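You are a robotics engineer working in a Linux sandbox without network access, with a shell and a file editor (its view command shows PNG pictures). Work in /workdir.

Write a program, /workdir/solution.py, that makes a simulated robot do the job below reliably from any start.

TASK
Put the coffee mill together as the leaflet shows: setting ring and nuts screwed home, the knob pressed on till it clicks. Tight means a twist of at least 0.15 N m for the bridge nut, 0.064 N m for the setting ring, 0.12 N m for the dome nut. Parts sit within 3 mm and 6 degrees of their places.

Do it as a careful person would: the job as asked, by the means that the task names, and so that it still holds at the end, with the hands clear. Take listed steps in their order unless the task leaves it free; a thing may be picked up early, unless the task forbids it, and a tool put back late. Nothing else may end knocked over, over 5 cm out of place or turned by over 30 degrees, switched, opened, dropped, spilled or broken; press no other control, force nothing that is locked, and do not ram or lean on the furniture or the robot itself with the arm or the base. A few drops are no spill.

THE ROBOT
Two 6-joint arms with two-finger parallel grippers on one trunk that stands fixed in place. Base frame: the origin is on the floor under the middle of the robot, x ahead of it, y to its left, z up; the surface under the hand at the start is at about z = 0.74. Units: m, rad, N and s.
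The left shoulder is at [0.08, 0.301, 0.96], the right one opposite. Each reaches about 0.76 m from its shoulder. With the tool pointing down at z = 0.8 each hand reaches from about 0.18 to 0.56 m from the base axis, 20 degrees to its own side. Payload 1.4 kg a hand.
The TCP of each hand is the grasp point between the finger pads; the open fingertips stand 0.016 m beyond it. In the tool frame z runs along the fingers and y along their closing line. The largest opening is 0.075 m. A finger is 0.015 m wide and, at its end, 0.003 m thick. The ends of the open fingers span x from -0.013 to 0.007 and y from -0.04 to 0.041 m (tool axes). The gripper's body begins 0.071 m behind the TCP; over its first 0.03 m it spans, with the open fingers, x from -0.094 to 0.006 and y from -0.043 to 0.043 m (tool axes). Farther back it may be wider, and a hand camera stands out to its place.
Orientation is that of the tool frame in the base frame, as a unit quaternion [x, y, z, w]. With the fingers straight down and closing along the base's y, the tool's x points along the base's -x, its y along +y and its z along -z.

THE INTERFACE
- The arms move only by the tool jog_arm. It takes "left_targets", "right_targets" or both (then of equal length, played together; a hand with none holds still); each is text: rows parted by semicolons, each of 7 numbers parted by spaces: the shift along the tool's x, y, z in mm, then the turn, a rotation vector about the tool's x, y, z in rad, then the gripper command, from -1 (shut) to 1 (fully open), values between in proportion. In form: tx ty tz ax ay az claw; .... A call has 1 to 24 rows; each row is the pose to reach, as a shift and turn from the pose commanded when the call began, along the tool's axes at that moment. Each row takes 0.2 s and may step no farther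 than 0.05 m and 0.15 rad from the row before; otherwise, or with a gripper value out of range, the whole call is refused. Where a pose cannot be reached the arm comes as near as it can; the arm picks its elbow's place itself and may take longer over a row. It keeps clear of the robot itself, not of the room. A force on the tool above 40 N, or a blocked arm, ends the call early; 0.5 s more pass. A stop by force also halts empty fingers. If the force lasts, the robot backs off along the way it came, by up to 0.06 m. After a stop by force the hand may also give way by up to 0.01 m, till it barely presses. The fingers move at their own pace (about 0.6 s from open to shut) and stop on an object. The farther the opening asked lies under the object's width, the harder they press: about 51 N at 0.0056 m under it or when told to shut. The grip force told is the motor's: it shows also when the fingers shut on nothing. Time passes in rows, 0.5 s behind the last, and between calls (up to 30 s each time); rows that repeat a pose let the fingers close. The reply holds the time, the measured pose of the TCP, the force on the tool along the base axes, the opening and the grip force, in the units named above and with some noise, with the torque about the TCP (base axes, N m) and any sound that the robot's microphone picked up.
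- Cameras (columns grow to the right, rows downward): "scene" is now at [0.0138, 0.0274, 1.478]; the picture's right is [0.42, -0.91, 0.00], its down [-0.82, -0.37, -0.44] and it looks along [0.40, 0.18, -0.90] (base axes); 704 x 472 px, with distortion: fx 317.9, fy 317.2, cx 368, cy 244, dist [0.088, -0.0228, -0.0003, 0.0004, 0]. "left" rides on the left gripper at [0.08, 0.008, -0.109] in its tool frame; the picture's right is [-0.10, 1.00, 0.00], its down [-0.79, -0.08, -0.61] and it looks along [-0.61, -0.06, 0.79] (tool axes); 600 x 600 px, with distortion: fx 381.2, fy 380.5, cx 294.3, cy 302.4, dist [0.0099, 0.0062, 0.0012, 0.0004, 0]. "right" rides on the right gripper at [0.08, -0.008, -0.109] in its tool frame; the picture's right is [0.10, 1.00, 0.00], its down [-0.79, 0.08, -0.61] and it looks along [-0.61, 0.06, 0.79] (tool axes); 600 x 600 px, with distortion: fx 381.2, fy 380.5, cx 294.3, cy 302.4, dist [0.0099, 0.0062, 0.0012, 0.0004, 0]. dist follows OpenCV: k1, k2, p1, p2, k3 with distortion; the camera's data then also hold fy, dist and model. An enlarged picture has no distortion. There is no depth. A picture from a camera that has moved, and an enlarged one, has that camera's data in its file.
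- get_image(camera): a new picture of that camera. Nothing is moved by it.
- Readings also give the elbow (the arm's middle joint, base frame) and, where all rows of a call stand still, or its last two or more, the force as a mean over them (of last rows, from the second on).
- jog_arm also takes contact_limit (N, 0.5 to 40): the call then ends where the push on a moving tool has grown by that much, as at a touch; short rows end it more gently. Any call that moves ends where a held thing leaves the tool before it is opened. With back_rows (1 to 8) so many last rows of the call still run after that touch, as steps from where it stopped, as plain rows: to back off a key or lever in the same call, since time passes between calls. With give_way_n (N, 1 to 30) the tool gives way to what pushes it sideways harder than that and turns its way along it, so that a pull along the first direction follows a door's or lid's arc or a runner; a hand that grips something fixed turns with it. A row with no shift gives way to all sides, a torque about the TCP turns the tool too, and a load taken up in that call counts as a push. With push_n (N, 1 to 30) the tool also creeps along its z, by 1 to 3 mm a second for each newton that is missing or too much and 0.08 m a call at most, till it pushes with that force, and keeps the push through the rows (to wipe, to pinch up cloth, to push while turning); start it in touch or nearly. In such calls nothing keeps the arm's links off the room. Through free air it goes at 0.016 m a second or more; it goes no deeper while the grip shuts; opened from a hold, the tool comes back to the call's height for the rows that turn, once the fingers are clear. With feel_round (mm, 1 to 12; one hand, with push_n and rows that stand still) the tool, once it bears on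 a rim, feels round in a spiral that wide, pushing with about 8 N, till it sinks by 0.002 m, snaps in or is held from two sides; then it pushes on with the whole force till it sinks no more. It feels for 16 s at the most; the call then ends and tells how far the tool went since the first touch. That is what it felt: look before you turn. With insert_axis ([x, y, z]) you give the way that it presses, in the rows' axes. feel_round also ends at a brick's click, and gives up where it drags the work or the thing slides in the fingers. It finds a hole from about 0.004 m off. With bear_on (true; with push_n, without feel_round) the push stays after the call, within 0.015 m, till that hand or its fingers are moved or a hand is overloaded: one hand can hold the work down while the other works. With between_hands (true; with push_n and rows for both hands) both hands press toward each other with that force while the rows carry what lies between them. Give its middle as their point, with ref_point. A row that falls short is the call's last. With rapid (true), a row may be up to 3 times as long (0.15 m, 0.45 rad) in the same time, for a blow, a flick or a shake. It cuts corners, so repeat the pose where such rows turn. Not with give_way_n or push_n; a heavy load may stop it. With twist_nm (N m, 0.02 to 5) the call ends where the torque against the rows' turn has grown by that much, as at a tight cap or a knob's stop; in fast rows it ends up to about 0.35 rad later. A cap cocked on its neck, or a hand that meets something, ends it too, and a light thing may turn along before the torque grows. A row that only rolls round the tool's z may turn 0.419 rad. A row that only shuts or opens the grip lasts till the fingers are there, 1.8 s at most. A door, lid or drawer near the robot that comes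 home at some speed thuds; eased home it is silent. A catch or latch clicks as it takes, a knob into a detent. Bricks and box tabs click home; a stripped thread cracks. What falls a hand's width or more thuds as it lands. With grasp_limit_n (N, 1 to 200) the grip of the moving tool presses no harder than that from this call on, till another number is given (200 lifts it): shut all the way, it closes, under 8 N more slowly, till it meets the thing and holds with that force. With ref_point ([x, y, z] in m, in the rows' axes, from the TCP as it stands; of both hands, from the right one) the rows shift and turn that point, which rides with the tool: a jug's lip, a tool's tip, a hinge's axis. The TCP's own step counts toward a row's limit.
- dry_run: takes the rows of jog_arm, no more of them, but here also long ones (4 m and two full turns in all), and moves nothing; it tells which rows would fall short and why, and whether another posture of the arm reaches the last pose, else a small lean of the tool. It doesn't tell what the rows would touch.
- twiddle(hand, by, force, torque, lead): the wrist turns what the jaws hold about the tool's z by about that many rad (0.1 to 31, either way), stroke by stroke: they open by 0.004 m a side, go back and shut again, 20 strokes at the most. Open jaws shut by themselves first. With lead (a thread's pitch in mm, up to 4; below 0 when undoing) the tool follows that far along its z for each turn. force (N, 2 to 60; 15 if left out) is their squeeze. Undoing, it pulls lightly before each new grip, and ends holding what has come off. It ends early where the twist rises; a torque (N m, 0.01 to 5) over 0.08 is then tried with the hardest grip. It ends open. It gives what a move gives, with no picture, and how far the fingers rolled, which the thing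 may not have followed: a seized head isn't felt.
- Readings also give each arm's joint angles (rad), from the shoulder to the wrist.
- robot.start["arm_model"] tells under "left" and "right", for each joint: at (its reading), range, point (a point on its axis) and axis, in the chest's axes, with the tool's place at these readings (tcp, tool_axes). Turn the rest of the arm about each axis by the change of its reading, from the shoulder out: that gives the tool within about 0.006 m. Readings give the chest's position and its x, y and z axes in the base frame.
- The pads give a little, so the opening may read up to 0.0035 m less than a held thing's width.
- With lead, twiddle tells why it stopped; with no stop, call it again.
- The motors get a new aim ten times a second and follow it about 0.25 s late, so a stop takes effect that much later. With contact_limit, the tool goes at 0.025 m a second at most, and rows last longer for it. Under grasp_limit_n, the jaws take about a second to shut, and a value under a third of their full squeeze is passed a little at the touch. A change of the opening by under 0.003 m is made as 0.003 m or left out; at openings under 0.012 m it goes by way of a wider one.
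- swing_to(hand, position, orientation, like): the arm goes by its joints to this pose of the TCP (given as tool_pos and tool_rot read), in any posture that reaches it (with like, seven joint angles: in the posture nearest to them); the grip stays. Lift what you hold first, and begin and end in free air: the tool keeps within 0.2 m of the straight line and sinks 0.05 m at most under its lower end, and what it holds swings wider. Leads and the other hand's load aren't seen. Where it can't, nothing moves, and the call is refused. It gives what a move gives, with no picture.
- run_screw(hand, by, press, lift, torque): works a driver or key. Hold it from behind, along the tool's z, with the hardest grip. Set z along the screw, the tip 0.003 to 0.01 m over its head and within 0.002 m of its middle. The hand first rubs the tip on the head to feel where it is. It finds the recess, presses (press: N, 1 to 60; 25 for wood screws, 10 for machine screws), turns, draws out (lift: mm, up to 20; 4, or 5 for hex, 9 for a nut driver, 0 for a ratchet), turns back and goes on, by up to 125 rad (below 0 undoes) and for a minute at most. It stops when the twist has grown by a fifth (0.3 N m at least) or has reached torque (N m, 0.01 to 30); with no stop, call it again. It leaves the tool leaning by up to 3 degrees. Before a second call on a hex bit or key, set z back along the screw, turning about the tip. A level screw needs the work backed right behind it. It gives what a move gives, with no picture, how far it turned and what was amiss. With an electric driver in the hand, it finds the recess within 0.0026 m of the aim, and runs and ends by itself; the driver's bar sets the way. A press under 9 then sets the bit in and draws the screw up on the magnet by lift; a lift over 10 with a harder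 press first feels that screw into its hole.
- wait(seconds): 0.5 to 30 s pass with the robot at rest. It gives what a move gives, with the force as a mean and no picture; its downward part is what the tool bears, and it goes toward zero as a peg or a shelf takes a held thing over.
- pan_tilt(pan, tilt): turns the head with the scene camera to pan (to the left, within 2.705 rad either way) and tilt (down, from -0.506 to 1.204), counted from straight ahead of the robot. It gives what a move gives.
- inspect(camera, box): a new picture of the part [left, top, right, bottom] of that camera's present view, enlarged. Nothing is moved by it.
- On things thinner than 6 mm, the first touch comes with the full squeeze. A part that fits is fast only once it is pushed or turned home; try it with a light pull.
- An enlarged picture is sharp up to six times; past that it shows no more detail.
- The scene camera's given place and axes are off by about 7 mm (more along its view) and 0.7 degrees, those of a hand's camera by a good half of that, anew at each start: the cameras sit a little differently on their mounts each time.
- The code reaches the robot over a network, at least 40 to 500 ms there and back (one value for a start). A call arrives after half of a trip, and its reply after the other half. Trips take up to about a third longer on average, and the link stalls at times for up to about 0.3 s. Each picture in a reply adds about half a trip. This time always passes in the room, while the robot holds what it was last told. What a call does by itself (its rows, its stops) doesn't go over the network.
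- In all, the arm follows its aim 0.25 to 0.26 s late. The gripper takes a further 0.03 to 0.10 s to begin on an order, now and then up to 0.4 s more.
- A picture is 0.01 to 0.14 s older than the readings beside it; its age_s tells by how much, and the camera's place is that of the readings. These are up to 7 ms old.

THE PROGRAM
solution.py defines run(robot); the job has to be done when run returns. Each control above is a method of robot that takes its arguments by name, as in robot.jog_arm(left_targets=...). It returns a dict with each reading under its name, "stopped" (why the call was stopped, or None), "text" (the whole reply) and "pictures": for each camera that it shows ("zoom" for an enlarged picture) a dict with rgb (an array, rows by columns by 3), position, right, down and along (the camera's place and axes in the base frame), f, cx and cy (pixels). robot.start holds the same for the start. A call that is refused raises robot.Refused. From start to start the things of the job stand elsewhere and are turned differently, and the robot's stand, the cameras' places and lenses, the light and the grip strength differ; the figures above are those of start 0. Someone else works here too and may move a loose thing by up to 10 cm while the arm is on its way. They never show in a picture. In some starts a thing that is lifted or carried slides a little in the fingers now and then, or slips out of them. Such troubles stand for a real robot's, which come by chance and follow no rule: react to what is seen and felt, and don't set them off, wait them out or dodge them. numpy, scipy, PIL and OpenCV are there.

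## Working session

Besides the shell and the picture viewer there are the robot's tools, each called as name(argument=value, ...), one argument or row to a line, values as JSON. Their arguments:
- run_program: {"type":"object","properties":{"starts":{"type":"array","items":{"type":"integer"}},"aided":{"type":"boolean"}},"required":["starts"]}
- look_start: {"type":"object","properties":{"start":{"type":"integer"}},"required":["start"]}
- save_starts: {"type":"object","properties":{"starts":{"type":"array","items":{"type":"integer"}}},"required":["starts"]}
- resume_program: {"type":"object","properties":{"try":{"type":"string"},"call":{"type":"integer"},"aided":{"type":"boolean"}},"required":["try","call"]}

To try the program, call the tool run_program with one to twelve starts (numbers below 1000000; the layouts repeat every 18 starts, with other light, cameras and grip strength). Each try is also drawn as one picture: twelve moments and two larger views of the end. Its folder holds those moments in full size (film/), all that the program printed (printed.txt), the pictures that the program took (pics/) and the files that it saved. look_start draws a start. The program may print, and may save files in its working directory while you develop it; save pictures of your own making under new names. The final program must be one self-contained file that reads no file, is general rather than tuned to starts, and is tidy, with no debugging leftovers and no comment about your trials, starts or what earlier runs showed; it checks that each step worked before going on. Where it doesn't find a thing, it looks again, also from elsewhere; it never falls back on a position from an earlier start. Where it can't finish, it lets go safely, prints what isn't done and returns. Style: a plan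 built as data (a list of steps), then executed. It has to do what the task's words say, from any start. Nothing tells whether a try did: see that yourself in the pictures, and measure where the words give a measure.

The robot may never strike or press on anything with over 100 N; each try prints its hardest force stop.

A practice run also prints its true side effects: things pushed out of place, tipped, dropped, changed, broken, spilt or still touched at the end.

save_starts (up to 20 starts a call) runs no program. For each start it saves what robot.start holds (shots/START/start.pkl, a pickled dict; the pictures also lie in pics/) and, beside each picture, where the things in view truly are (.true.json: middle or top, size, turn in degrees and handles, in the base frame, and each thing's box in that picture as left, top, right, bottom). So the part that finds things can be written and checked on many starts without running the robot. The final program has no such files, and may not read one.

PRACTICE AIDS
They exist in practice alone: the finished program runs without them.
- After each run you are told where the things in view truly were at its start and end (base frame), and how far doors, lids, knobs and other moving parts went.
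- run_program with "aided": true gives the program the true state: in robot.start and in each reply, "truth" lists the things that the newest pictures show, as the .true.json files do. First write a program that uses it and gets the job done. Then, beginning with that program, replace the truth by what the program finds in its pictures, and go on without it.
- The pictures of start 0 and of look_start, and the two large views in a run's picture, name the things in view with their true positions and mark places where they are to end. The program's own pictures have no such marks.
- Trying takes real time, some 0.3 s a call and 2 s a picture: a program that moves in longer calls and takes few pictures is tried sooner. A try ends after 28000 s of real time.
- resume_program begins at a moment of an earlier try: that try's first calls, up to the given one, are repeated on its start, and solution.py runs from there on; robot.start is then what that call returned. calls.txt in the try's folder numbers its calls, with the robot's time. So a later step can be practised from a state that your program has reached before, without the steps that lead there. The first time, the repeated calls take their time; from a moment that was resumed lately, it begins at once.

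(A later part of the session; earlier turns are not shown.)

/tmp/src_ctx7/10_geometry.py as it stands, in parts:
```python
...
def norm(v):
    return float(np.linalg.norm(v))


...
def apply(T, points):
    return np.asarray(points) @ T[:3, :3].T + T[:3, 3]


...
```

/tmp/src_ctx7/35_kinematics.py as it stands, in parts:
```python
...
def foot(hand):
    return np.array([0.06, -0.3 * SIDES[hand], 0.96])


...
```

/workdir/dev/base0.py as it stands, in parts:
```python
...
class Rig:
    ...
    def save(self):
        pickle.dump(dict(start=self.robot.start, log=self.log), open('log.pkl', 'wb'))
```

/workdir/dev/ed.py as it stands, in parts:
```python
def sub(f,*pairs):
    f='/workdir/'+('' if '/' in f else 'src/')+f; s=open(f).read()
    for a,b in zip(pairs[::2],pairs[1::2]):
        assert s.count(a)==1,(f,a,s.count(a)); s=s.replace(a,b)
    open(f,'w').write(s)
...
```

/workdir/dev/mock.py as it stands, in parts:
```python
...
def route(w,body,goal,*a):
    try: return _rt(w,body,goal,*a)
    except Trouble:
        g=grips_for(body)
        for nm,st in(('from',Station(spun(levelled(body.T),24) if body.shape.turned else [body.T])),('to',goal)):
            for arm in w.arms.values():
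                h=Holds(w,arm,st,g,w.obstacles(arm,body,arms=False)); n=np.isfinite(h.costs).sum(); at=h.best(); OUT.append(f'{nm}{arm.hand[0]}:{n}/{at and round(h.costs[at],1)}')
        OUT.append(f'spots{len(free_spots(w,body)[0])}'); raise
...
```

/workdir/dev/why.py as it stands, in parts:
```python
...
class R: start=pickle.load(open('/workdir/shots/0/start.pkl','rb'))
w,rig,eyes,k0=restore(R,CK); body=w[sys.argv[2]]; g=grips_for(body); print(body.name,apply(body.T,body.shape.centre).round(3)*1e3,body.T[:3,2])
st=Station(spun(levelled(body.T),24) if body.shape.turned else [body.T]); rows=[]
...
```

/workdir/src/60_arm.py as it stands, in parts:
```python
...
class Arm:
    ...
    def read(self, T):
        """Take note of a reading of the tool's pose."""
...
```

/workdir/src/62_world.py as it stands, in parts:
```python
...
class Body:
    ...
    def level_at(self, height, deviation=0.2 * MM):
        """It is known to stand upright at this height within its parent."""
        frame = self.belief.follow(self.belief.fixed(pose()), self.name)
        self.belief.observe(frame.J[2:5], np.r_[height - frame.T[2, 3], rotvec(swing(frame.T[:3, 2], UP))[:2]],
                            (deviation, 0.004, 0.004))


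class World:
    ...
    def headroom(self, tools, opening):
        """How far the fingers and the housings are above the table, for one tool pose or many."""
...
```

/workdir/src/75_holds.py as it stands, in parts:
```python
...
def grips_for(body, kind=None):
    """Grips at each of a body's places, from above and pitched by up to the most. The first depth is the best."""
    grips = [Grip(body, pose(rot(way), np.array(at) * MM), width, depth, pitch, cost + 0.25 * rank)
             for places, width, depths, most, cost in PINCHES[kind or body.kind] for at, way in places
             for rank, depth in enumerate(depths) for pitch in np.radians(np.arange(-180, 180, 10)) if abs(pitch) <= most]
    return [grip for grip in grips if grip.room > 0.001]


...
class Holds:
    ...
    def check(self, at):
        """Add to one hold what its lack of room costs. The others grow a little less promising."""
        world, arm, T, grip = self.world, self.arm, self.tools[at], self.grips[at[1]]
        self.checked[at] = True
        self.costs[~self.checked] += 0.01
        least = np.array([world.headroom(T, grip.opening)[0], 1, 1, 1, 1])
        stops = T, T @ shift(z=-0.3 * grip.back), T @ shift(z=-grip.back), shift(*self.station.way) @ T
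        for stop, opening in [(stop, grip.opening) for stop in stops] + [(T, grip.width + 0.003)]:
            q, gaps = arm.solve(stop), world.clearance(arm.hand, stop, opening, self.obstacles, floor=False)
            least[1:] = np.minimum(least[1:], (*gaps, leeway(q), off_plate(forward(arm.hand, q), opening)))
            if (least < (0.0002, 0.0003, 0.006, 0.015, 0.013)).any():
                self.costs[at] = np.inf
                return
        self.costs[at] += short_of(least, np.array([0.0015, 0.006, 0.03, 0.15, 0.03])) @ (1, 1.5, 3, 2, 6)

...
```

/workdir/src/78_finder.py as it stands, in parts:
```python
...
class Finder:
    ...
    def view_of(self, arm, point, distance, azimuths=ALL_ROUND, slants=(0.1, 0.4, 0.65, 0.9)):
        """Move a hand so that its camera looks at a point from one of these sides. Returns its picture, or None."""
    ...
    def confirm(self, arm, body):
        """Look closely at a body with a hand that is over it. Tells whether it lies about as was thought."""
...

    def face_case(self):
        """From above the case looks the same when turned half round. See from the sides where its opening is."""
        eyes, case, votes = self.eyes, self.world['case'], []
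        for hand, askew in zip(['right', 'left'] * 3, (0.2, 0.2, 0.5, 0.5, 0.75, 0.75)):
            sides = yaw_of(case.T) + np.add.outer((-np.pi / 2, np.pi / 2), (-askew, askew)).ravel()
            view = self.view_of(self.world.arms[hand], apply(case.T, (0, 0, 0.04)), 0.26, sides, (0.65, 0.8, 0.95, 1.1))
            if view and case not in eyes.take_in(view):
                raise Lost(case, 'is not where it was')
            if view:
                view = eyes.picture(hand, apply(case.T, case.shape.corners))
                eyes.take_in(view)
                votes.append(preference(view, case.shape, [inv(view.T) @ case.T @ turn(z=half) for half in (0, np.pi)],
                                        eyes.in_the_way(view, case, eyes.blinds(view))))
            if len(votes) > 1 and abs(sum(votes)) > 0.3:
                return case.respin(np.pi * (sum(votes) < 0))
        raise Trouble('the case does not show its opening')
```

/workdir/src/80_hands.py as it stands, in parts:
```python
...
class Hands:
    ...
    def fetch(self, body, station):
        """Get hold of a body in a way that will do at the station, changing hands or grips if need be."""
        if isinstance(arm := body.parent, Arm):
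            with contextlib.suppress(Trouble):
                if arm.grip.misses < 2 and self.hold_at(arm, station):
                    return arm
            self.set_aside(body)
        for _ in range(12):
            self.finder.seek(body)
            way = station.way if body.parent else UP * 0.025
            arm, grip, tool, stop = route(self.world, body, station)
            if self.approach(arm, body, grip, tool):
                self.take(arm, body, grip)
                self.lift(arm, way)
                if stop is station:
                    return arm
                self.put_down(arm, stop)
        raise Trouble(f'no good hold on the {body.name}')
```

```bash
cd /workdir && cat > /tmp/e.py <<'E'
exec(open('/workdir/dev/ed.py').read())
sub('75_holds.py','[world.headroom(T, grip.opening)[0], 1,','[min(world.headroom(T, opening)[0] for opening in (grip.opening, grip.width)), 1,')
sub('80_hands.py','''            arm, grip, tool, stop = route(self.world, body, station)
''','''            try:
                arm, grip, tool, stop = route(self.world, body, station)
            except Trouble:
                self.finder.close_up(body)
                raise
''')
sub('78_finder.py','''    def face_case(self):''','''    def close_up(self, body):
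        """Learn better how a body lies, with the nearer hand."""
        middle = apply(body.T, body.shape.centre)
        arm = min(self.world.arms.values(), key=lambda arm: norm(foot(arm.hand) - middle))
        if self.view_of(arm, middle, 0.2):
            self.confirm(arm, body)

    def face_case(self):''')
sub('dev/why.py',"g=grips_for(body);","g=grips_for(body); os.environ.get('FLAT') and body.level_at(.74);","[:3]","[:int(os.environ.get('N',3))]")
E
python3 /tmp/e.py; FLAT=1 N=8 python3 dev/why.py 0 'dome nut'; python3 - <<'E'
from PIL import Image
im=Image.open('/workdir/runs/031_start126/ov/'+sorted(__import__('os').listdir('/workdir/runs/031_start126/ov'))[2]); print(im.size); im.thumbnail((1100,1100)); im.save('/tmp/m.png')
E
```

```text
dome nut [189. -53. 748.] [-0.   -0.01  1.  ]
left 20 [  1.6  21.   18.  499.9  45.5] [0 0 2 3] [-0.99  0.91  1.45  0.93  0.26 -0.93]
right 20 [  1.6  21.   18.  725.6  37.5] [0 0 2 3] [ 0.79  0.66  2.    0.69 -0.28  0.85]
left 10 [  4.   36.    7.6 662.8  43.9] [3 0 2 3] [-1.05  0.79  1.61  0.78  0.13 -1.  ]
right 10 [  4.   36.    7.6 671.9  35.2] [3 0 0 3] [ 0.86  0.54  2.13  0.56 -0.15  0.94]
left 10 [  2.   36.    5.6 662.8  43.8] [3 0 2 3] [-1.05  0.8   1.61  0.77  0.13 -1.01]
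right 10 [  2.   36.    5.6 670.   35.3] [3 0 0 3] [ 0.86  0.54  2.13  0.55 -0.15  0.95]
left 20 [ -0.3  18.   16.1 499.9  45.5] [0 0 2 3] [-0.99  0.91  1.46  0.93  0.26 -0.93]
right 20 [ -0.3  18.   16.1 725.6  37.5] [0 0 2 3] [ 0.79  0.66  2.01  0.69 -0.28  0.85]
(2842, 1335)
```

View /tmp/m.png

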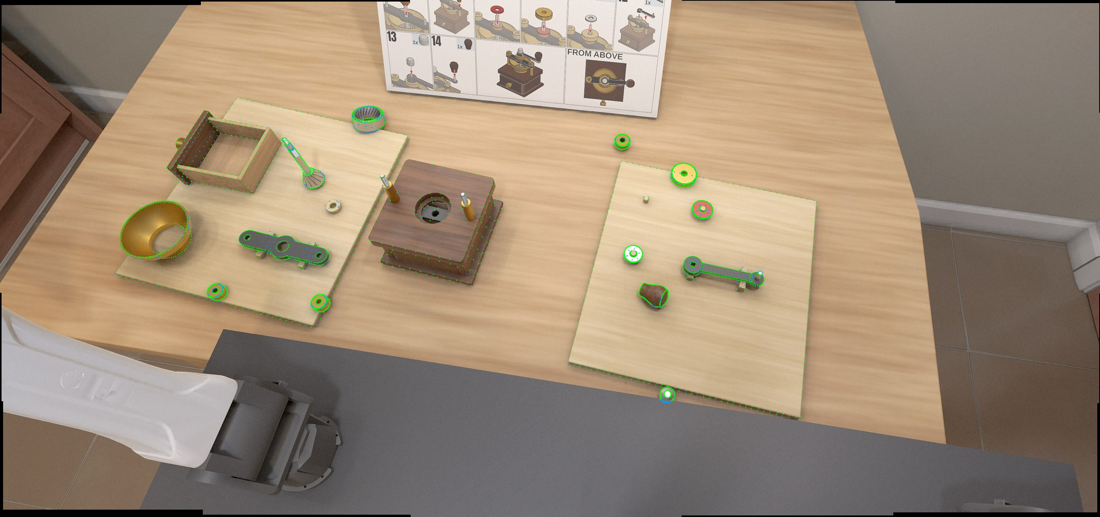

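```bash
cd /workdir && ls && wc -l src/* && cat dev/cfg.py && cat dev/mk.sh
```

```text
cks
data
dev
log.txt
pics
runs
shots
solution.py
src
start0
    12 src/00_head.py
    85 src/10_geometry.py
    99 src/20_mesh.py
   184 src/30_view.py
    80 src/35_kinematics.py
    82 src/40_shapes.py
    61 src/42_hand.py
    29 src/45_rest.py
    96 src/50_belief.py
   130 src/55_match.py
    93 src/60_arm.py
   132 src/62_world.py
   199 src/65_rig.py
   119 src/70_eyes.py
   193 src/72_search.py
   122 src/75_holds.py
   124 src/77_route.py
   130 src/78_finder.py
   135 src/80_hands.py
   317 src/85_mill.py
   235 src/87_screw.py
    67 src/90_plan.py
  2724 total
stop=2
#!/bin/bash
# mk.sh layouts... : mock them on two cores
cd /workdir; printf '%s\n' "$@" | xargs -P2 -I{} sh -c 'python3 dev/mock.py cks/L{}.pkl 2>&1 | tail -3' | sed 's/no way to bring the [a-z 12]* to its place/NOWAY/g; s/ | drawer | ring/ | burr/; s/ | dome | drawer//'
```

```bash
cd /workdir && : > dev/cfg.py && python3 dev/build.py dev/hooks.py dev/main.py && (nohup dev/mk.sh 0 1 2 3 4 5 6 7 8 9 10 11 12 13 14 15 16 17 > /tmp/mk.txt 2>&1 &) ; cat src/75_holds.py src/77_route.py
```

```text
# ---------------------------------------------------------------- ways to hold a thing

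DOWN = pose(np.diag([-1.0, 1.0, -1.0]))


class Grip:
    """A way to pinch a body. The fingers close along the y axis of place and reach depth (mm) beyond it."""

    def __init__(self, body, place, width, depth, pitch, cost):
        self.place, self.width, self.misses = place, width * MM, 0
        self.tool = place @ turn(y=pitch) @ DOWN @ shift(z=depth * MM - TIP)
        self.opening = min(self.width + 0.014, WIDEST)
        points = apply(inv(self.tool), body.cloud)
        self.back = min(TIP - points[:, 2].min() + 0.022, 0.065)
        self.room = min(finger_distance(points, self.opening).min(), *(box_distance(points, *box).min() / 3 for box in HOUSINGS))
        self.cost = cost + 2 * short_of(self.room, 0.005)


def short_of(value, enough):
    return np.maximum(1 - value / enough, 0) ** 2


def grips_for(body, kind=None):
    """Grips at each of a body's places, from above and pitched by up to the most. The first depth is the best."""
    grips = [Grip(body, pose(rot(way), np.array(at) * MM), width, depth, pitch, cost + 0.25 * rank)
             for places, width, depths, most, cost in PINCHES[kind or body.kind] for at, way in places
             for rank, depth in enumerate(depths) for pitch in np.radians(np.arange(-180, 180, 10)) if abs(pitch) <= most]
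    return [grip for grip in grips if grip.room > 0.001]


def on_axis(*heights):
    return [((0, 0, height), (0, 0, 0)) for height in heights]


def both_ways(*places):
    return [(at, rotvec(rot(way) @ rot((0, 0, half)))) for at, way in places for half in (0, np.pi)]


# Where each thing is pinched: places (point and turn), width and depths in mm, the most pitch, and a cost.
PINCHES = {
    'case': [(both_ways(*(((x, 0, 96), (0, 0, np.pi / 2)) for x in (-51, 51))), 11.6, (14,), 0.55, 0)],
    'drawer': [(both_ways(*(((x, -98.1, 37), (0, 0, 0)) for x in (-23, 23))), 7.2, (10,), 0.9, 0),
               (both_ways(*(((x, -52, 31), (0, 0, np.pi / 2)) for x in (-41.4, 41.4))), 4.8, (10,), 0.9, 0.5),
               (both_ways(((0, -2.4, 31), (0, 0, 0))), 4.8, (10,), 0.9, 0.5)],
    'before the drawer': [(both_ways(((0, -136.4, 24), (0, 0, 0))), 0.0, (6,), 0.9, 0)],
    'ring burr': [(on_axis(14.5), 43.8, (3.5,), 4, 0), (on_axis(12), 43.8, (5,), 4, 0.6)],
    'spindle': [(on_axis(76), 7.8, (14,), 4, 0), (on_axis(54), 7.8, (5, 3.5), 4, 0.3)],
    'funnel': [(both_ways(((0, 37.2, 30), (-0.535, 0, 0))), 3.0, (9,), 0.9, 0)],
    'bridge': [(both_ways(((0, 0, 4), (0, 0, 0))), 31.7, (6, 3), 0.9, 0)],
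    'bush': [(on_axis(11), 21.8, (3.5, 1.5, -0.5), 4, 0)],
    'bridge nut': [(on_axis(6.5), 19.2, (4.8, 3, 1, -1), 4, 0)],
    'thrust washer': [(on_axis(1), 28.0, (3.5, 0.8), 0.9, 0)],
    'setting ring': [(on_axis(5), 35.0, (3.5, 2, 0), 4, 0)],
    'lock washer': [(on_axis(1), 23.8, (3.0, 0.8), 0.9, 0)],
    'crank': [(both_ways(((0, 0, 6.5), (0, 0, 0))), 23.6, (3, 1), 0.9, 0)],
    'dome nut': [(on_axis(7.5), 17.2, (5, 3, 1, -1), 4, 0)],
    'knob': [(on_axis(22), 27.2, (7, 4), 4, 0)],
}


def levelled(T):
    """The pose turned about its own z until its y is level."""
    return T @ turn(z=np.arctan2(T[2, 1], T[2, 0])) if abs(T[2, 2]) < 0.9995 else T


def beyond(value, limit, scale):
    return (np.maximum(value - limit, 0) / scale) ** 2


class Station:
    """Where a body is taken up or let go: any of the poses will do, each at its cost. It comes or leaves along way (m).

    Fine work wants an upright tool, a view from above, and a bent elbow, since a stretched arm moves jerkily."""

    def __init__(self, poses, way=UP * 0.03, cost=0.0, fine=False):
        self.poses, self.way, self.cost, self.fine = np.array(poses), way, cost, fine


class Holds:
    """What it costs an arm to hold a body at a station, by pose and grip. Obstacles are heeded only when needed."""

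    def __init__(self, world, arm, station, grips, obstacles):
        self.world, self.arm, self.station, self.grips, self.obstacles = world, arm, station, grips, obstacles
        self.tools = station.poses[:, None] @ np.array([grip.tool for grip in grips])
        joints = np.array([inverse(arm.hand, shift(*way) @ self.tools) for way in (0 * UP, station.way)])
        room, elbow = leeway(joints).min(0), joints[..., 2].min(0)
        lean = np.arccos(np.clip(-self.tools[..., 2, 2], -1, 1))
        lowest = (self.tools[..., 2, :3] @ np.vstack(hand_corners(0.0)).T).min(-1) + self.tools[..., 2, 3]
        costs = np.add.outer(station.cost, [grip.cost for grip in grips]) + 0.8 * lean ** 2 + 2 * short_of(room, 0.25)
        costs += (8 if station.fine else 2) * short_of(elbow - LIMITS[2, 0], 1.0)
        if station.fine:
            sight = np.arccos(np.clip(-self.tools[..., 2, :3] @ SIGHT, -1, 1))
            costs += np.where(lean < 1, beyond(lean, 0.45, 0.1) + beyond(sight, 0.85, 0.1), np.inf)
        for T in arm.shunned:
            apart = inv(T) @ self.tools - pose()
            costs += 4 * short_of(np.linalg.norm(apart * (1, 1, 1, 4), axis=(-2, -1)), 1.5)
        self.costs = np.where((room > 0.01) & (lowest > TABLE), costs, np.inf)
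        self.checked = np.zeros(self.costs.shape, bool)

    def check(self, at):
        """Add to one hold what its lack of room costs. The others grow a little less promising."""
        world, arm, T, grip = self.world, self.arm, self.tools[at], self.grips[at[1]]
        self.checked[at] = True
        self.costs[~self.checked] += 0.01
        least = np.array([min(world.headroom(T, opening)[0] for opening in (grip.opening, grip.width)), 1, 1, 1, 1])
        stops = T, T @ shift(z=-0.3 * grip.back), T @ shift(z=-grip.back), shift(*self.station.way) @ T
        for stop, opening in [(stop, grip.opening) for stop in stops] + [(T, grip.width + 0.003)]:
            q, gaps = arm.solve(stop), world.clearance(arm.hand, stop, opening, self.obstacles, floor=False)
            least[1:] = np.minimum(least[1:], (*gaps, leeway(q), off_plate(forward(arm.hand, q), opening)))
            if (least < (0.0002, 0.0003, 0.006, 0.015, 0.013)).any():
                self.costs[at] = np.inf
                return
        self.costs[at] += short_of(least, np.array([0.0015, 0.006, 0.03, 0.15, 0.03])) @ (1, 1.5, 3, 2, 6)

    def best(self):
        """The index of the cheapest hold, or None."""
        while np.isfinite(self.costs.min()):
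            at = np.unravel_index(self.costs.argmin(), self.costs.shape)
            if self.checked[at]:
                return at
            self.check(at)
        return None
# ---------------------------------------------------------------- how a thing gets from here to there

CHANGE_OF_GRIP = 2.5


def free_spots(world, body, count=24):
    """Level places on the table or the boards with room around them, and how much room (m)."""
    spots = np.array([(x, y, TABLE) for x in np.arange(0.21, 0.56, 0.015) for y in np.arange(-0.3, 0.6, 0.015)])
    spots = spots[world.inland(spots) > 0.025]
    ring = level(circle(body.shape.radius + 0.008, 12), 0)
    spots[:, 2] = world.floor(spots[:, None] + ring).max(1)
    spots = spots[world.floor(spots[:, None] + ring * (1 if body.shape.turned else 0.35)).min(1) == spots[:, 2]]
    room = world.elbow_room(spots, body) - body.shape.radius
    reach = np.max([np.linalg.norm((spots - foot(hand))[:, :2], axis=1) for hand in SIDES], 0)
    chosen = []
    for k in np.argsort(np.maximum(reach, 0.42) - 2 * np.minimum(room, 0.05)):
        if room[k] > 0.012 and len(chosen) < count and all(norm(spots[k] - spots[j]) > 0.04 for j in chosen):
            chosen.append(k)
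    return spots[chosen], room[chosen]


def rested(shape, T):
    """A shape that is turned as at T, with its middle over the origin and its lowest point level with it."""
    R = T[:3, :3]
    return pose(R, -np.r_[R[:2] @ shape.centre, (shape.corners @ R[2]).min()])


def stages(world, body):
    """Stations at which a body can be put down to be taken up again in another way.

    One that is being turned over may be let go a little short of that, to drop the rest of the way."""
    shape, upright = body.shape, body.T[2, 2] > 0.9 and not body.parent
    tilts = np.array([0, -1, 1, -2, 2][:1 if upright else 5 if shape.high[2] < 0.02 else 3]) * 0.17
    ways = [([rested(shape, T)], 0) for T in spun(pose(), 8) if not shape.turned]
    if shape.turned and body.kind != 'spindle':
        ways.append(([rested(shape, T @ turn(y=tilt)) for tilt in tilts for T in spun(pose(), 24)],
                     np.repeat(12 * tilts ** 2, 24) + 3 * ('washer' in body.kind)))
    if body.kind in LYING and (body.kind == 'spindle' or body.T[2, 2] < 0.5):
        slopes = np.radians(LYING[body.kind]) + tilts[:3]
        ways += [([rested(shape, half) for slope in slopes for half in spun(T @ turn(y=slope), 2)],
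                  np.repeat(30 * tilts[:3] ** 2, 2) + 0.5) for T in spun(pose(), 8)]
    return [Station(shift(*spot) @ poses, cost=cost + 2 * short_of(room, 0.05))
            for spot, room in zip(*free_spots(world, body)) for poses, cost in ways]


def sites(world):
    """Poses in which the case can stand, the present one first, and how awkward each makes the work.

    The left hand must reach the studs from above and the drawer's start, the right one the spindle from the side."""
    case, drawer = world['case'], world['drawer']
    spots = [shift(x, y, TABLE) for x in np.arange(0.32, 0.48, 0.01) for y in np.arange(-0.08, 0.3, 0.01)]
    poses = np.concatenate([[case.T], *(spun(spot, 24) for spot in spots)])

    def at(xs, ys):
        points = np.array([(x * MM, y * MM, 0, 1) for x in xs for y in ys])
        return points @ poses[:, :3].transpose(0, 2, 1)

    def reach(hand, points):
        return np.linalg.norm((points - foot(hand))[..., :2], axis=-1).max(1)

    base, lane = at(*[np.linspace(-69, 69, 7)] * 2), at(np.linspace(-50, 50, 5), np.linspace(-190, -80, 5))
    rim = at(*[np.linspace(-80, 80, 5)] * 2)
    room, lane_room = world.elbow_room(base, case).min(1), world.elbow_room(lane, case, drawer).min(1)
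    helper = foot('right') - poses[:, :3, 3]
    askew = np.arctan2(poses[:, 1, 0], poses[:, 0, 0]) - np.arctan2(helper[:, 1], helper[:, 0]) + np.radians(115)
    costs = (beyond(reach('left', at((-51, 51), [0])), 0.37, 0.03) + beyond(0.345, poses[:, 0, 3], 0.015)
             + beyond(abs(reach('right', at([0], [0])) - 0.5), 0.025, 0.03) + beyond(reach('left', at([0], [-170])), 0.45, 0.03)
             + 2 * np.sin(askew) ** 2 - np.cos(askew) + 2 * short_of(room, 0.045) + 12 * short_of(lane_room, 0.03)
             + 12 * (lane[..., 0].min(1) < 0.24) + (world.floor(rim) > TABLE).any(1))
    barred = (world.floor(base) > TABLE).any(1) | (room < 0.012) | (world.inland(base).min(1) < -0.03)
    order = np.where(barred, np.inf, costs)[1:].reshape(-1, 24).argsort(0)[:12:3] * 24 + np.arange(24) + 1
    chosen = [0, *(k for k in order.ravel() if not barred[k])]
    return poses[chosen], costs[chosen]


def route(world, body, goal, hands=tuple(SIDES)):
    """The first leg of the cheapest way to the goal: the arm, its grip, the tool's pose, and where to put the body."""
    grips, arms = grips_for(body), [world.arms[hand] for hand in hands]
    obstacles = world.obstacles(arms[0], body, arms=False)

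    def holds(station):
        return [Holds(world, arm, station, grips, obstacles) for arm in arms]

    def cheapest(stops):
        while True:
            table = np.array([[each.costs.min(0) for each in stop] for stop in stops])
            cost, path = shortest(table)
            unchecked = []
            for stop, (arm, grip) in path:
                each = stops[stop][arm]
                unchecked += [(each, at) for at in [(each.costs[:, grip].argmin(), grip)] if not each.checked[at]]
            if np.isinf(cost) or not unchecked:
                return cost, path
            for each, at in unchecked:
                if not each.checked[at]:
                    each.check(at)

    stops = [holds(Station(spun(levelled(body.T), 24) if body.shape.turned else [body.T])), holds(goal)]
    cost, path = cheapest(stops)
    if cost > CHANGE_OF_GRIP + 1 and body.kind != 'case':
        stops += [holds(stage) for stage in stages(world, body)]
        cost, path = cheapest(stops)
    if np.isinf(cost):
        raise Trouble(f'no way to bring the {body.name} to its place')
    (_, (arm, grip)), (stop, _) = path[:2]
    first = stops[0][arm]
    return arms[arm], grips[grip], first.tools[first.costs[:, grip].argmin(), grip], stops[stop][arm].station


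def shortest(table):
    """The cheapest chain of holds from stop 0 to stop 1, given their costs by stop, arm and grip."""
    flat = table.reshape(len(table), -1)
    held, trails = flat[0], [[(0, k)] for k in range(flat.shape[1])]
    best = np.inf, []
    for _ in range(4 if len(flat) > 2 else 1):
        k = (held + flat[1]).argmin()
        best = min(best, (held[k] + flat[1, k], trails[k] + [(1, k)]), key=lambda item: item[0])
        if len(flat) > 2:
            put = held + flat[2:]
            by = put.argmin(1)
            taken = put.min(1)[:, None] + CHANGE_OF_GRIP + flat[2:]
            held = taken.min(0)
            trails = [trails[by[m]] + [(m + 2, by[m]), (m + 2, k)] for k, m in enumerate(taken.argmin(0))]
    return best[0], [(stop, divmod(k, table.shape[2])) for stop, k in best[1]]
```

```bash
cd /workdir && cat src/80_hands.py src/90_plan.py src/78_finder.py
```

```text
# ---------------------------------------------------------------- taking up and putting down

ROUGH = (1.2 * MM, 1.2 * MM, 3 * MM, 0.025, 0.025, 0.025)


class Hands:
    """Moves things about, watching them all the way."""

    def __init__(self, rig, eyes):
        self.rig, self.eyes, self.world, self.belief = rig, eyes, rig.world, rig.world.belief
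        self.finder = Finder(rig, eyes)

    def approach(self, arm, body, grip, tool):
        """Bring the open hand before a body, to grip it with the tool at this pose. Tells whether that still suits."""
        if body.shape.turned:
            body.respin(yaw_of(inv(body.T) @ tool @ inv(grip.tool)))
        self.rig.park(self.world.other(arm))
        self.rig.travel(arm, arm.nearest(tool @ shift(z=-grip.back)), grip.opening)
        suits = self.finder.confirm(arm, body)
        if body.shape.turned:
            body.respin(yaw_of(inv(body.T) @ tool @ inv(grip.tool)))
        return suits

    def take(self, arm, body, grip):
        """Close the fingers on a body that lies before them."""
        rig, eyes = self.rig, self.eyes
        for back in (grip.back, grip.back - 0.016):
            rig.glide(arm, body.T @ grip.tool @ shift(z=-back))
            eyes.look(arm, body)
        rig.settle(arm, body.T @ grip.tool @ shift(z=-back), tolerances=ROUGH)
        rig.glide(arm, body.T @ grip.tool @ shift(z=-0.001), pace=0.3)
        eyes.look(arm, body)
        rig.settle(arm, body.T @ grip.tool, tolerances=(1.1 * MM, 1.1 * MM, 0.7 * MM, 0.025, 0.025, 0.025))
        rig.grip(arm, 0.0, 200 if body.kind == 'case' else 40)
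        if not -0.0045 < arm.opening - grip.width < 0.003:
            rig.grip(arm, grip.opening)
            rig.glide(arm, arm.T @ shift(z=-grip.back))
            raise Lost(body, 'is not between the fingers')
        body.hand_to(arm)
        arm.load, arm.grip = body, grip
        body.unsettle((0.3 * MM, 1.5 * MM, 0.3 * MM), (0.04, 0.012, 0.04), grip.place[:3, 3])
        self.between_pads(body, grip)
        if body.kind == 'funnel':
            body.unsettle(0.5 * MM, 0.1, grip.place[:3, 3])

    def between_pads(self, body, grip):
        """The pads centre what they hold, and square up its flat or straight sides."""
        place = self.belief.follow(self.belief.fixed(pose()), body.name) @ grip.place
        axes = place.T[:3, {'knob': [], 'bridge': [2], 'crank': [2]}.get(body.kind, [0, 2])].T
        self.belief.observe(np.vstack([place.J[1], np.cross(axes, (0, 1, 0)) @ place.J[3:]]),
                            -np.r_[place.T[1, 3], axes[:, 1]], [0.25 * MM] + [0.015] * len(axes))

    def watch(self, arm, least=300):
        """Look at what an arm holds and at what is around it. The body may have slid in the fingers, or out."""
        body, eyes = arm.load, self.eyes
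        if arm.opening < arm.grip.width * 0.5 - 0.001:
            body.hand_to(None)
            arm.load = None
            raise Lost(body, 'has slipped out of the fingers')
        view = eyes.picture(arm.hand, apply(body.T, body.shape.corners), least)
        eyes.follow_slide(view, body, arm.grip.place[:3, 3])
        return eyes.take_in(view)

    def lift(self, arm, way):
        self.rig.glide(arm, shift(*way) @ arm.T, pace=0.4)
        arm.load.unsettle(0.2 * MM, 0.015, arm.grip.place[:3, 3])
        self.watch(arm, 200)

    def carry(self, arm, T):
        """Bring the held body to about this pose. Returns the good fits of a look around there."""
        try:
            self.rig.travel(arm, arm.nearest(T @ inv(arm.load.local)))
        finally:
            fits = self.watch(arm, 600)
        return fits

    def hold_at(self, arm, *stations):
        """The station and the pose that are best for a body as an arm holds it."""
        body, grip = arm.load, copy.copy(arm.grip)
        grip.tool, obstacles = inv(body.local), self.world.obstacles(arm, arms=False)
        options = [Holds(self.world, arm, station, [grip], obstacles) for station in stations]
        for holds in sorted(options, key=lambda holds: holds.costs.min()):
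            if (at := holds.best()) is not None:
                return holds.station, holds.station.poses[at[0]]
        raise Trouble(f'the {body.name} cannot be put there as it is held')

    def let_go(self, arm, parent=None, fall=0.0):
        body, grip = arm.load, arm.grip
        body.hand_to(parent)
        arm.load = None
        self.rig.grip(arm, grip.opening)
        body.sink(fall)
        body.unsettle((0.7 * MM, 0.7 * MM, 1.5 * MM), 0.03)
        self.rig.glide(arm, arm.T @ shift(z=-grip.back), pace=0.4)

    def put_down(self, arm, *stations):
        rig, body = self.rig, arm.load
        station, goal = self.hold_at(arm, *stations)
        self.carry(arm, shift(*station.way) @ goal)
        for height, pace in ((0.004, 0.4), (-0.002, 0.15)):
            rig.glide(arm, shift(z=height) @ goal @ inv(body.local), pace=pace)
        self.let_go(arm)
        if goal[2, 2] > 0.99 and body.kind != 'crank':
            body.level_at(goal[2, 3], 0.3 * MM)
        self.finder.confirm(arm, body)

    def set_aside(self, body):
        """Put a body on a free spot, if need be just as it is held."""
        stations = stages(self.world, body)
        arm = body.parent if isinstance(body.parent, Arm) else self.fetch(body, stations[0])
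        as_held = [shift(z=0.004) @ rested(body.shape, T @ body.T) for T in spun(pose(), 12)]
        self.put_down(arm, *stations, *(Station(shift(*spot) @ as_held, cost=20) for spot in free_spots(self.world, body)[0]))

    def fetch(self, body, station):
        """Get hold of a body in a way that will do at the station, changing hands or grips if need be."""
        if isinstance(arm := body.parent, Arm):
            with contextlib.suppress(Trouble):
                if arm.grip.misses < 2 and self.hold_at(arm, station):
                    return arm
            self.set_aside(body)
        for _ in range(12):
            self.finder.seek(body)
            way = station.way if body.parent else UP * 0.025
            try:
                arm, grip, tool, stop = route(self.world, body, station)
            except Trouble:
                self.finder.close_up(body)
                raise
            if self.approach(arm, body, grip, tool):
                self.take(arm, body, grip)
                self.lift(arm, way)
                if stop is station:
                    return arm
                self.put_down(arm, stop)
        raise Trouble(f'no good hold on the {body.name}')
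# ---------------------------------------------------------------- the plan

PLAN = [
    Step('find', 'case'),
    Step('stand', 'case'),
    Step('slide', 'drawer', -39, (63.3, 54.6), drop=26),
    Step('shut', 'drawer', -39),
    Step('lower', 'ring burr', 62, (72,)),
    Step('lower', 'spindle', 53, (58,)),
    Step('lower', 'funnel', 72, (157, 80), 'ring burr'),
    Step('lower', 'bridge', 108, (157, 128.4)),
    Step('lower', 'bush', 110, (156.5, 147, 136, 116), 'spindle'),
    Step('screw', 'bridge nut 1', 116.4, (128.4,), x=51, thread=6.5, pitch=1.0, torque=0.25),
    Step('screw', 'bridge nut 2', 116.4, (128.4,), x=-51, thread=6.5, pitch=1.0, torque=0.25),
    Step('lower', 'thrust washer', 125, (156.5, 147, 136), 'spindle', drop=1),
    Step('screw', 'setting ring', 127, (156.5, 147), 'spindle', thread=5.5, pitch=1.25, torque=0.115, held='setting ring'),
    Step('lower', 'lock washer', 136, (156.5, 147), 'spindle', drop=1),
    Step('key', 'crank', 138, (156.5, 147), 'spindle'),
    Step('screw', 'dome nut', 148, (156.5,), 'spindle', thread=5.5, pitch=1.0, torque=0.22, held='crank'),
    Step('press', 'knob', 147, (164.6,), 'crank', x=82),
    Step('point', 'dome nut', 152, guide='spindle'),
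    Step('shut', 'drawer', -39),
]
ATTEMPTS = 5


def carry_out(mill, step):
    """Do a step, and whenever it goes wrong begin it anew from how things then lie, in another posture."""
    arms = mill.world.arms.values()
    for arm in arms:
        arm.shunned.clear()
    for attempt in range(ATTEMPTS):
        try:
            if step.action != 'find':
                mill.hands.finder.seek(mill.case)
            return getattr(mill, step.action)(step)
        except Trouble as trouble:
            if attempt == ATTEMPTS - 1:
                raise
            if isinstance(trouble, Lost):
                trouble.body.known = False
            for arm in arms:
                arm.shunned.append(arm.T)


def withdraw(hands):
    """Put down whatever is still held, and take both hands clear."""
    for arm in sorted(hands.world.arms.values(), key=lambda arm: not arm.load):
        with contextlib.suppress(Trouble):
            if arm.load:
                hands.set_aside(arm.load)
        with contextlib.suppress(Trouble):
            hands.rig.park(arm)


def run(robot):
    rig = Rig(robot, World(robot.start))
    mill = Mill(Hands(rig, Eyes(rig)))
    left = list(PLAN)
    try:
        while left:
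            carry_out(mill, left[0])
            left.pop(0)
        print('The mill is put together.')
    except Trouble as trouble:
        print(f'Stopped, as {trouble}. Not done:', ', '.join(dict.fromkeys(step.name for step in left)))
    withdraw(mill.hands)
# ---------------------------------------------------------------- looking for things

class Lost(Trouble):
    """A body is not where it was thought to be."""

    def __init__(self, body, how):
        super().__init__(f'the {body.name} {how}')
        self.body = body


def table_grid(step):
    return np.array([(*spot, TABLE) for spot in itertools.product(*map(np.arange, *WORKPLACE + step / 2, (step, step)))])


class Finder:
    """Looks for things with the head, and with the hands where the head does not see them."""

    def __init__(self, rig, eyes):
        self.rig, self.eyes, self.world = rig, eyes, rig.world

    def missing(self):
        """The things that are not known, in the order in which they are best looked for."""
        return sorted((body for body in self.world.bodies.values() if not body.known), key=lambda body: -body.shape.radius)

    def search(self, view):
        """Learn from all that is known in a view, forget what should show in it and does not, and look for the rest."""
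        fits, blinds = self.eyes.take_in(view), self.eyes.blinds(view)
        for body in self.world.known(*fits):
            if not body.parent and body.kind not in FACING and self.eyes.share_shown(view, body, blinds) > 0.8:
                body.known = False
        search = Search(self.eyes, view)
        for body in self.missing():
            if body.kind not in FACING or body.kind in BOARDS and view.camera == 'scene':
                search.find(body)

    def survey(self):
        """Look over the whole table with the head."""
        rig, eyes, leaflet = self.rig, self.eyes, self.world['leaflet']
        for arm in self.world.arms.values():
            if not arm.load:
                rig.park(arm)
        rig.call('pan_tilt', pan=0.15, tilt=1.05)
        whole = eyes.picture('scene')
        if not (leaflet.known and eyes.measure(whole, leaflet, eyes.blinds(whole))):
            leaflet.known = False
            Search(eyes, whole).find(leaflet)
        self.search(eyes.mosaic(table_grid(0.02)))

    def view_of(self, arm, point, distance, azimuths=ALL_ROUND, slants=(0.1, 0.4, 0.65, 0.9)):
        """Move a hand so that its camera looks at a point from one of these sides. Returns its picture, or None."""
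        world = self.world
        solids = [(body.shape, body.T) for body in world.known() if norm(apply(body.T, body.shape.centre) - point) > 0.03]
        cameras = [shift(*point) @ turn(z=azimuth) @ turn(y=slant) @ shift(z=distance) @ DOWN @ turn(z=roll - np.pi / 2)
                   for azimuth in azimuths for slant in slants for roll in (-0.4, 0, 0.4)]
        cameras = [T for T in cameras if not hidden(apply(inv(T), [point]), [(s, inv(T) @ at) for s, at in solids])[0]]
        if not cameras:
            return None
        grip = types.SimpleNamespace(tool=inv(arm.mount), opening=WIDEST, width=WIDEST, back=-0.02, cost=0.0)
        holds = Holds(world, arm, Station(cameras, 0 * UP), [grip], world.obstacles(arm, arms=False))
        if (at := holds.best()) is None:
            return None
        self.rig.park(world.other(arm))
        self.rig.travel(arm, arm.solve(holds.tools[at]), WIDEST)
        return self.eyes.picture(arm.hand)

    def seek(self, body):
        """Find a body: from the head, then with a hand wherever the head's view is blocked, then all over."""
        world, eyes = self.world, self.eyes
        if not body.known:
            self.survey()
        if body.known:
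            return
        head, spots = inv(eyes.whole['scene'].told), table_grid(0.015)
        solids = [(other.shape, head @ other.T) for other in world.known() if other.kind not in FACING]
        wanted = 0.05 + hidden(apply(head, spots), solids) * (world.elbow_room(spots) > 0.012)
        near = cKDTree(spots).query_ball_point(spots, 0.13)
        for _ in range(9):
            k = np.argmax([wanted[each].sum() for each in near])
            spot = np.average(spots[near[k]], 0, wanted[near[k]] ** 2)
            wanted[near[k]] *= 0.1
            arm = min(world.arms.values(), key=lambda arm: norm(foot(arm.hand) - spot) + bool(arm.load))
            if not world.other(arm).load and (view := self.view_of(arm, spot + UP * 0.015, 0.25)):
                self.search(view)
            if body.known:
                return
        raise Trouble(f'the {body.name} is nowhere to be seen')

    def confirm(self, arm, body):
        """Look closely at a body with a hand that is over it. Tells whether it lies about as was thought."""
        eyes, before = self.eyes, body.T
        wide = eyes.picture(arm.hand)
        seen = body in eyes.take_in(wide)
        view = eyes.picture(arm.hand, apply(body.T, body.shape.corners), 200)
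        fit = eyes.take_in(view).get(body)
        if body.shape.turned and not body.parent and (seen or fit):
            search = Search(eyes, view, by_colour=False)
            find = search.best(body, [view.project(apply(body.T, body.shape.centre))])
            if find.merit > max(fit.quality + 0.04 if fit else 0, 0.5):
                search.adopt(body, find)
        elif not (seen or fit):
            body.known = False
            Search(eyes, wide).find(body)
        if not body.known:
            raise Lost(body, 'is not where it was')
        moved = gap(*(T @ shift(*body.shape.centre) for T in (stood(body.T, before, body.shape.turned), body.T)))
        return norm(moved[:3]) < 0.007 and abs(moved[2]) < 0.004 and norm(moved[3:]) < 0.1

    def close_up(self, body):
        """Learn better how a body lies, with the nearer hand."""
        middle = apply(body.T, body.shape.centre)
        arm = min(self.world.arms.values(), key=lambda arm: norm(foot(arm.hand) - middle))
        if self.view_of(arm, middle, 0.2):
            self.confirm(arm, body)

    def face_case(self):
        """From above the case looks the same when turned half round. See from the sides where its opening is."""
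        eyes, case, votes = self.eyes, self.world['case'], []
        for hand, askew in zip(['right', 'left'] * 3, (0.2, 0.2, 0.5, 0.5, 0.75, 0.75)):
            sides = yaw_of(case.T) + np.add.outer((-np.pi / 2, np.pi / 2), (-askew, askew)).ravel()
            view = self.view_of(self.world.arms[hand], apply(case.T, (0, 0, 0.04)), 0.26, sides, (0.65, 0.8, 0.95, 1.1))
            if view and case not in eyes.take_in(view):
                raise Lost(case, 'is not where it was')
            if view:
                view = eyes.picture(hand, apply(case.T, case.shape.corners))
                eyes.take_in(view)
                votes.append(preference(view, case.shape, [inv(view.T) @ case.T @ turn(z=half) for half in (0, np.pi)],
                                        eyes.in_the_way(view, case, eyes.blinds(view))))
            if len(votes) > 1 and abs(sum(votes)) > 0.3:
                return case.respin(np.pi * (sum(votes) < 0))
        raise Trouble('the case does not show its opening')
```

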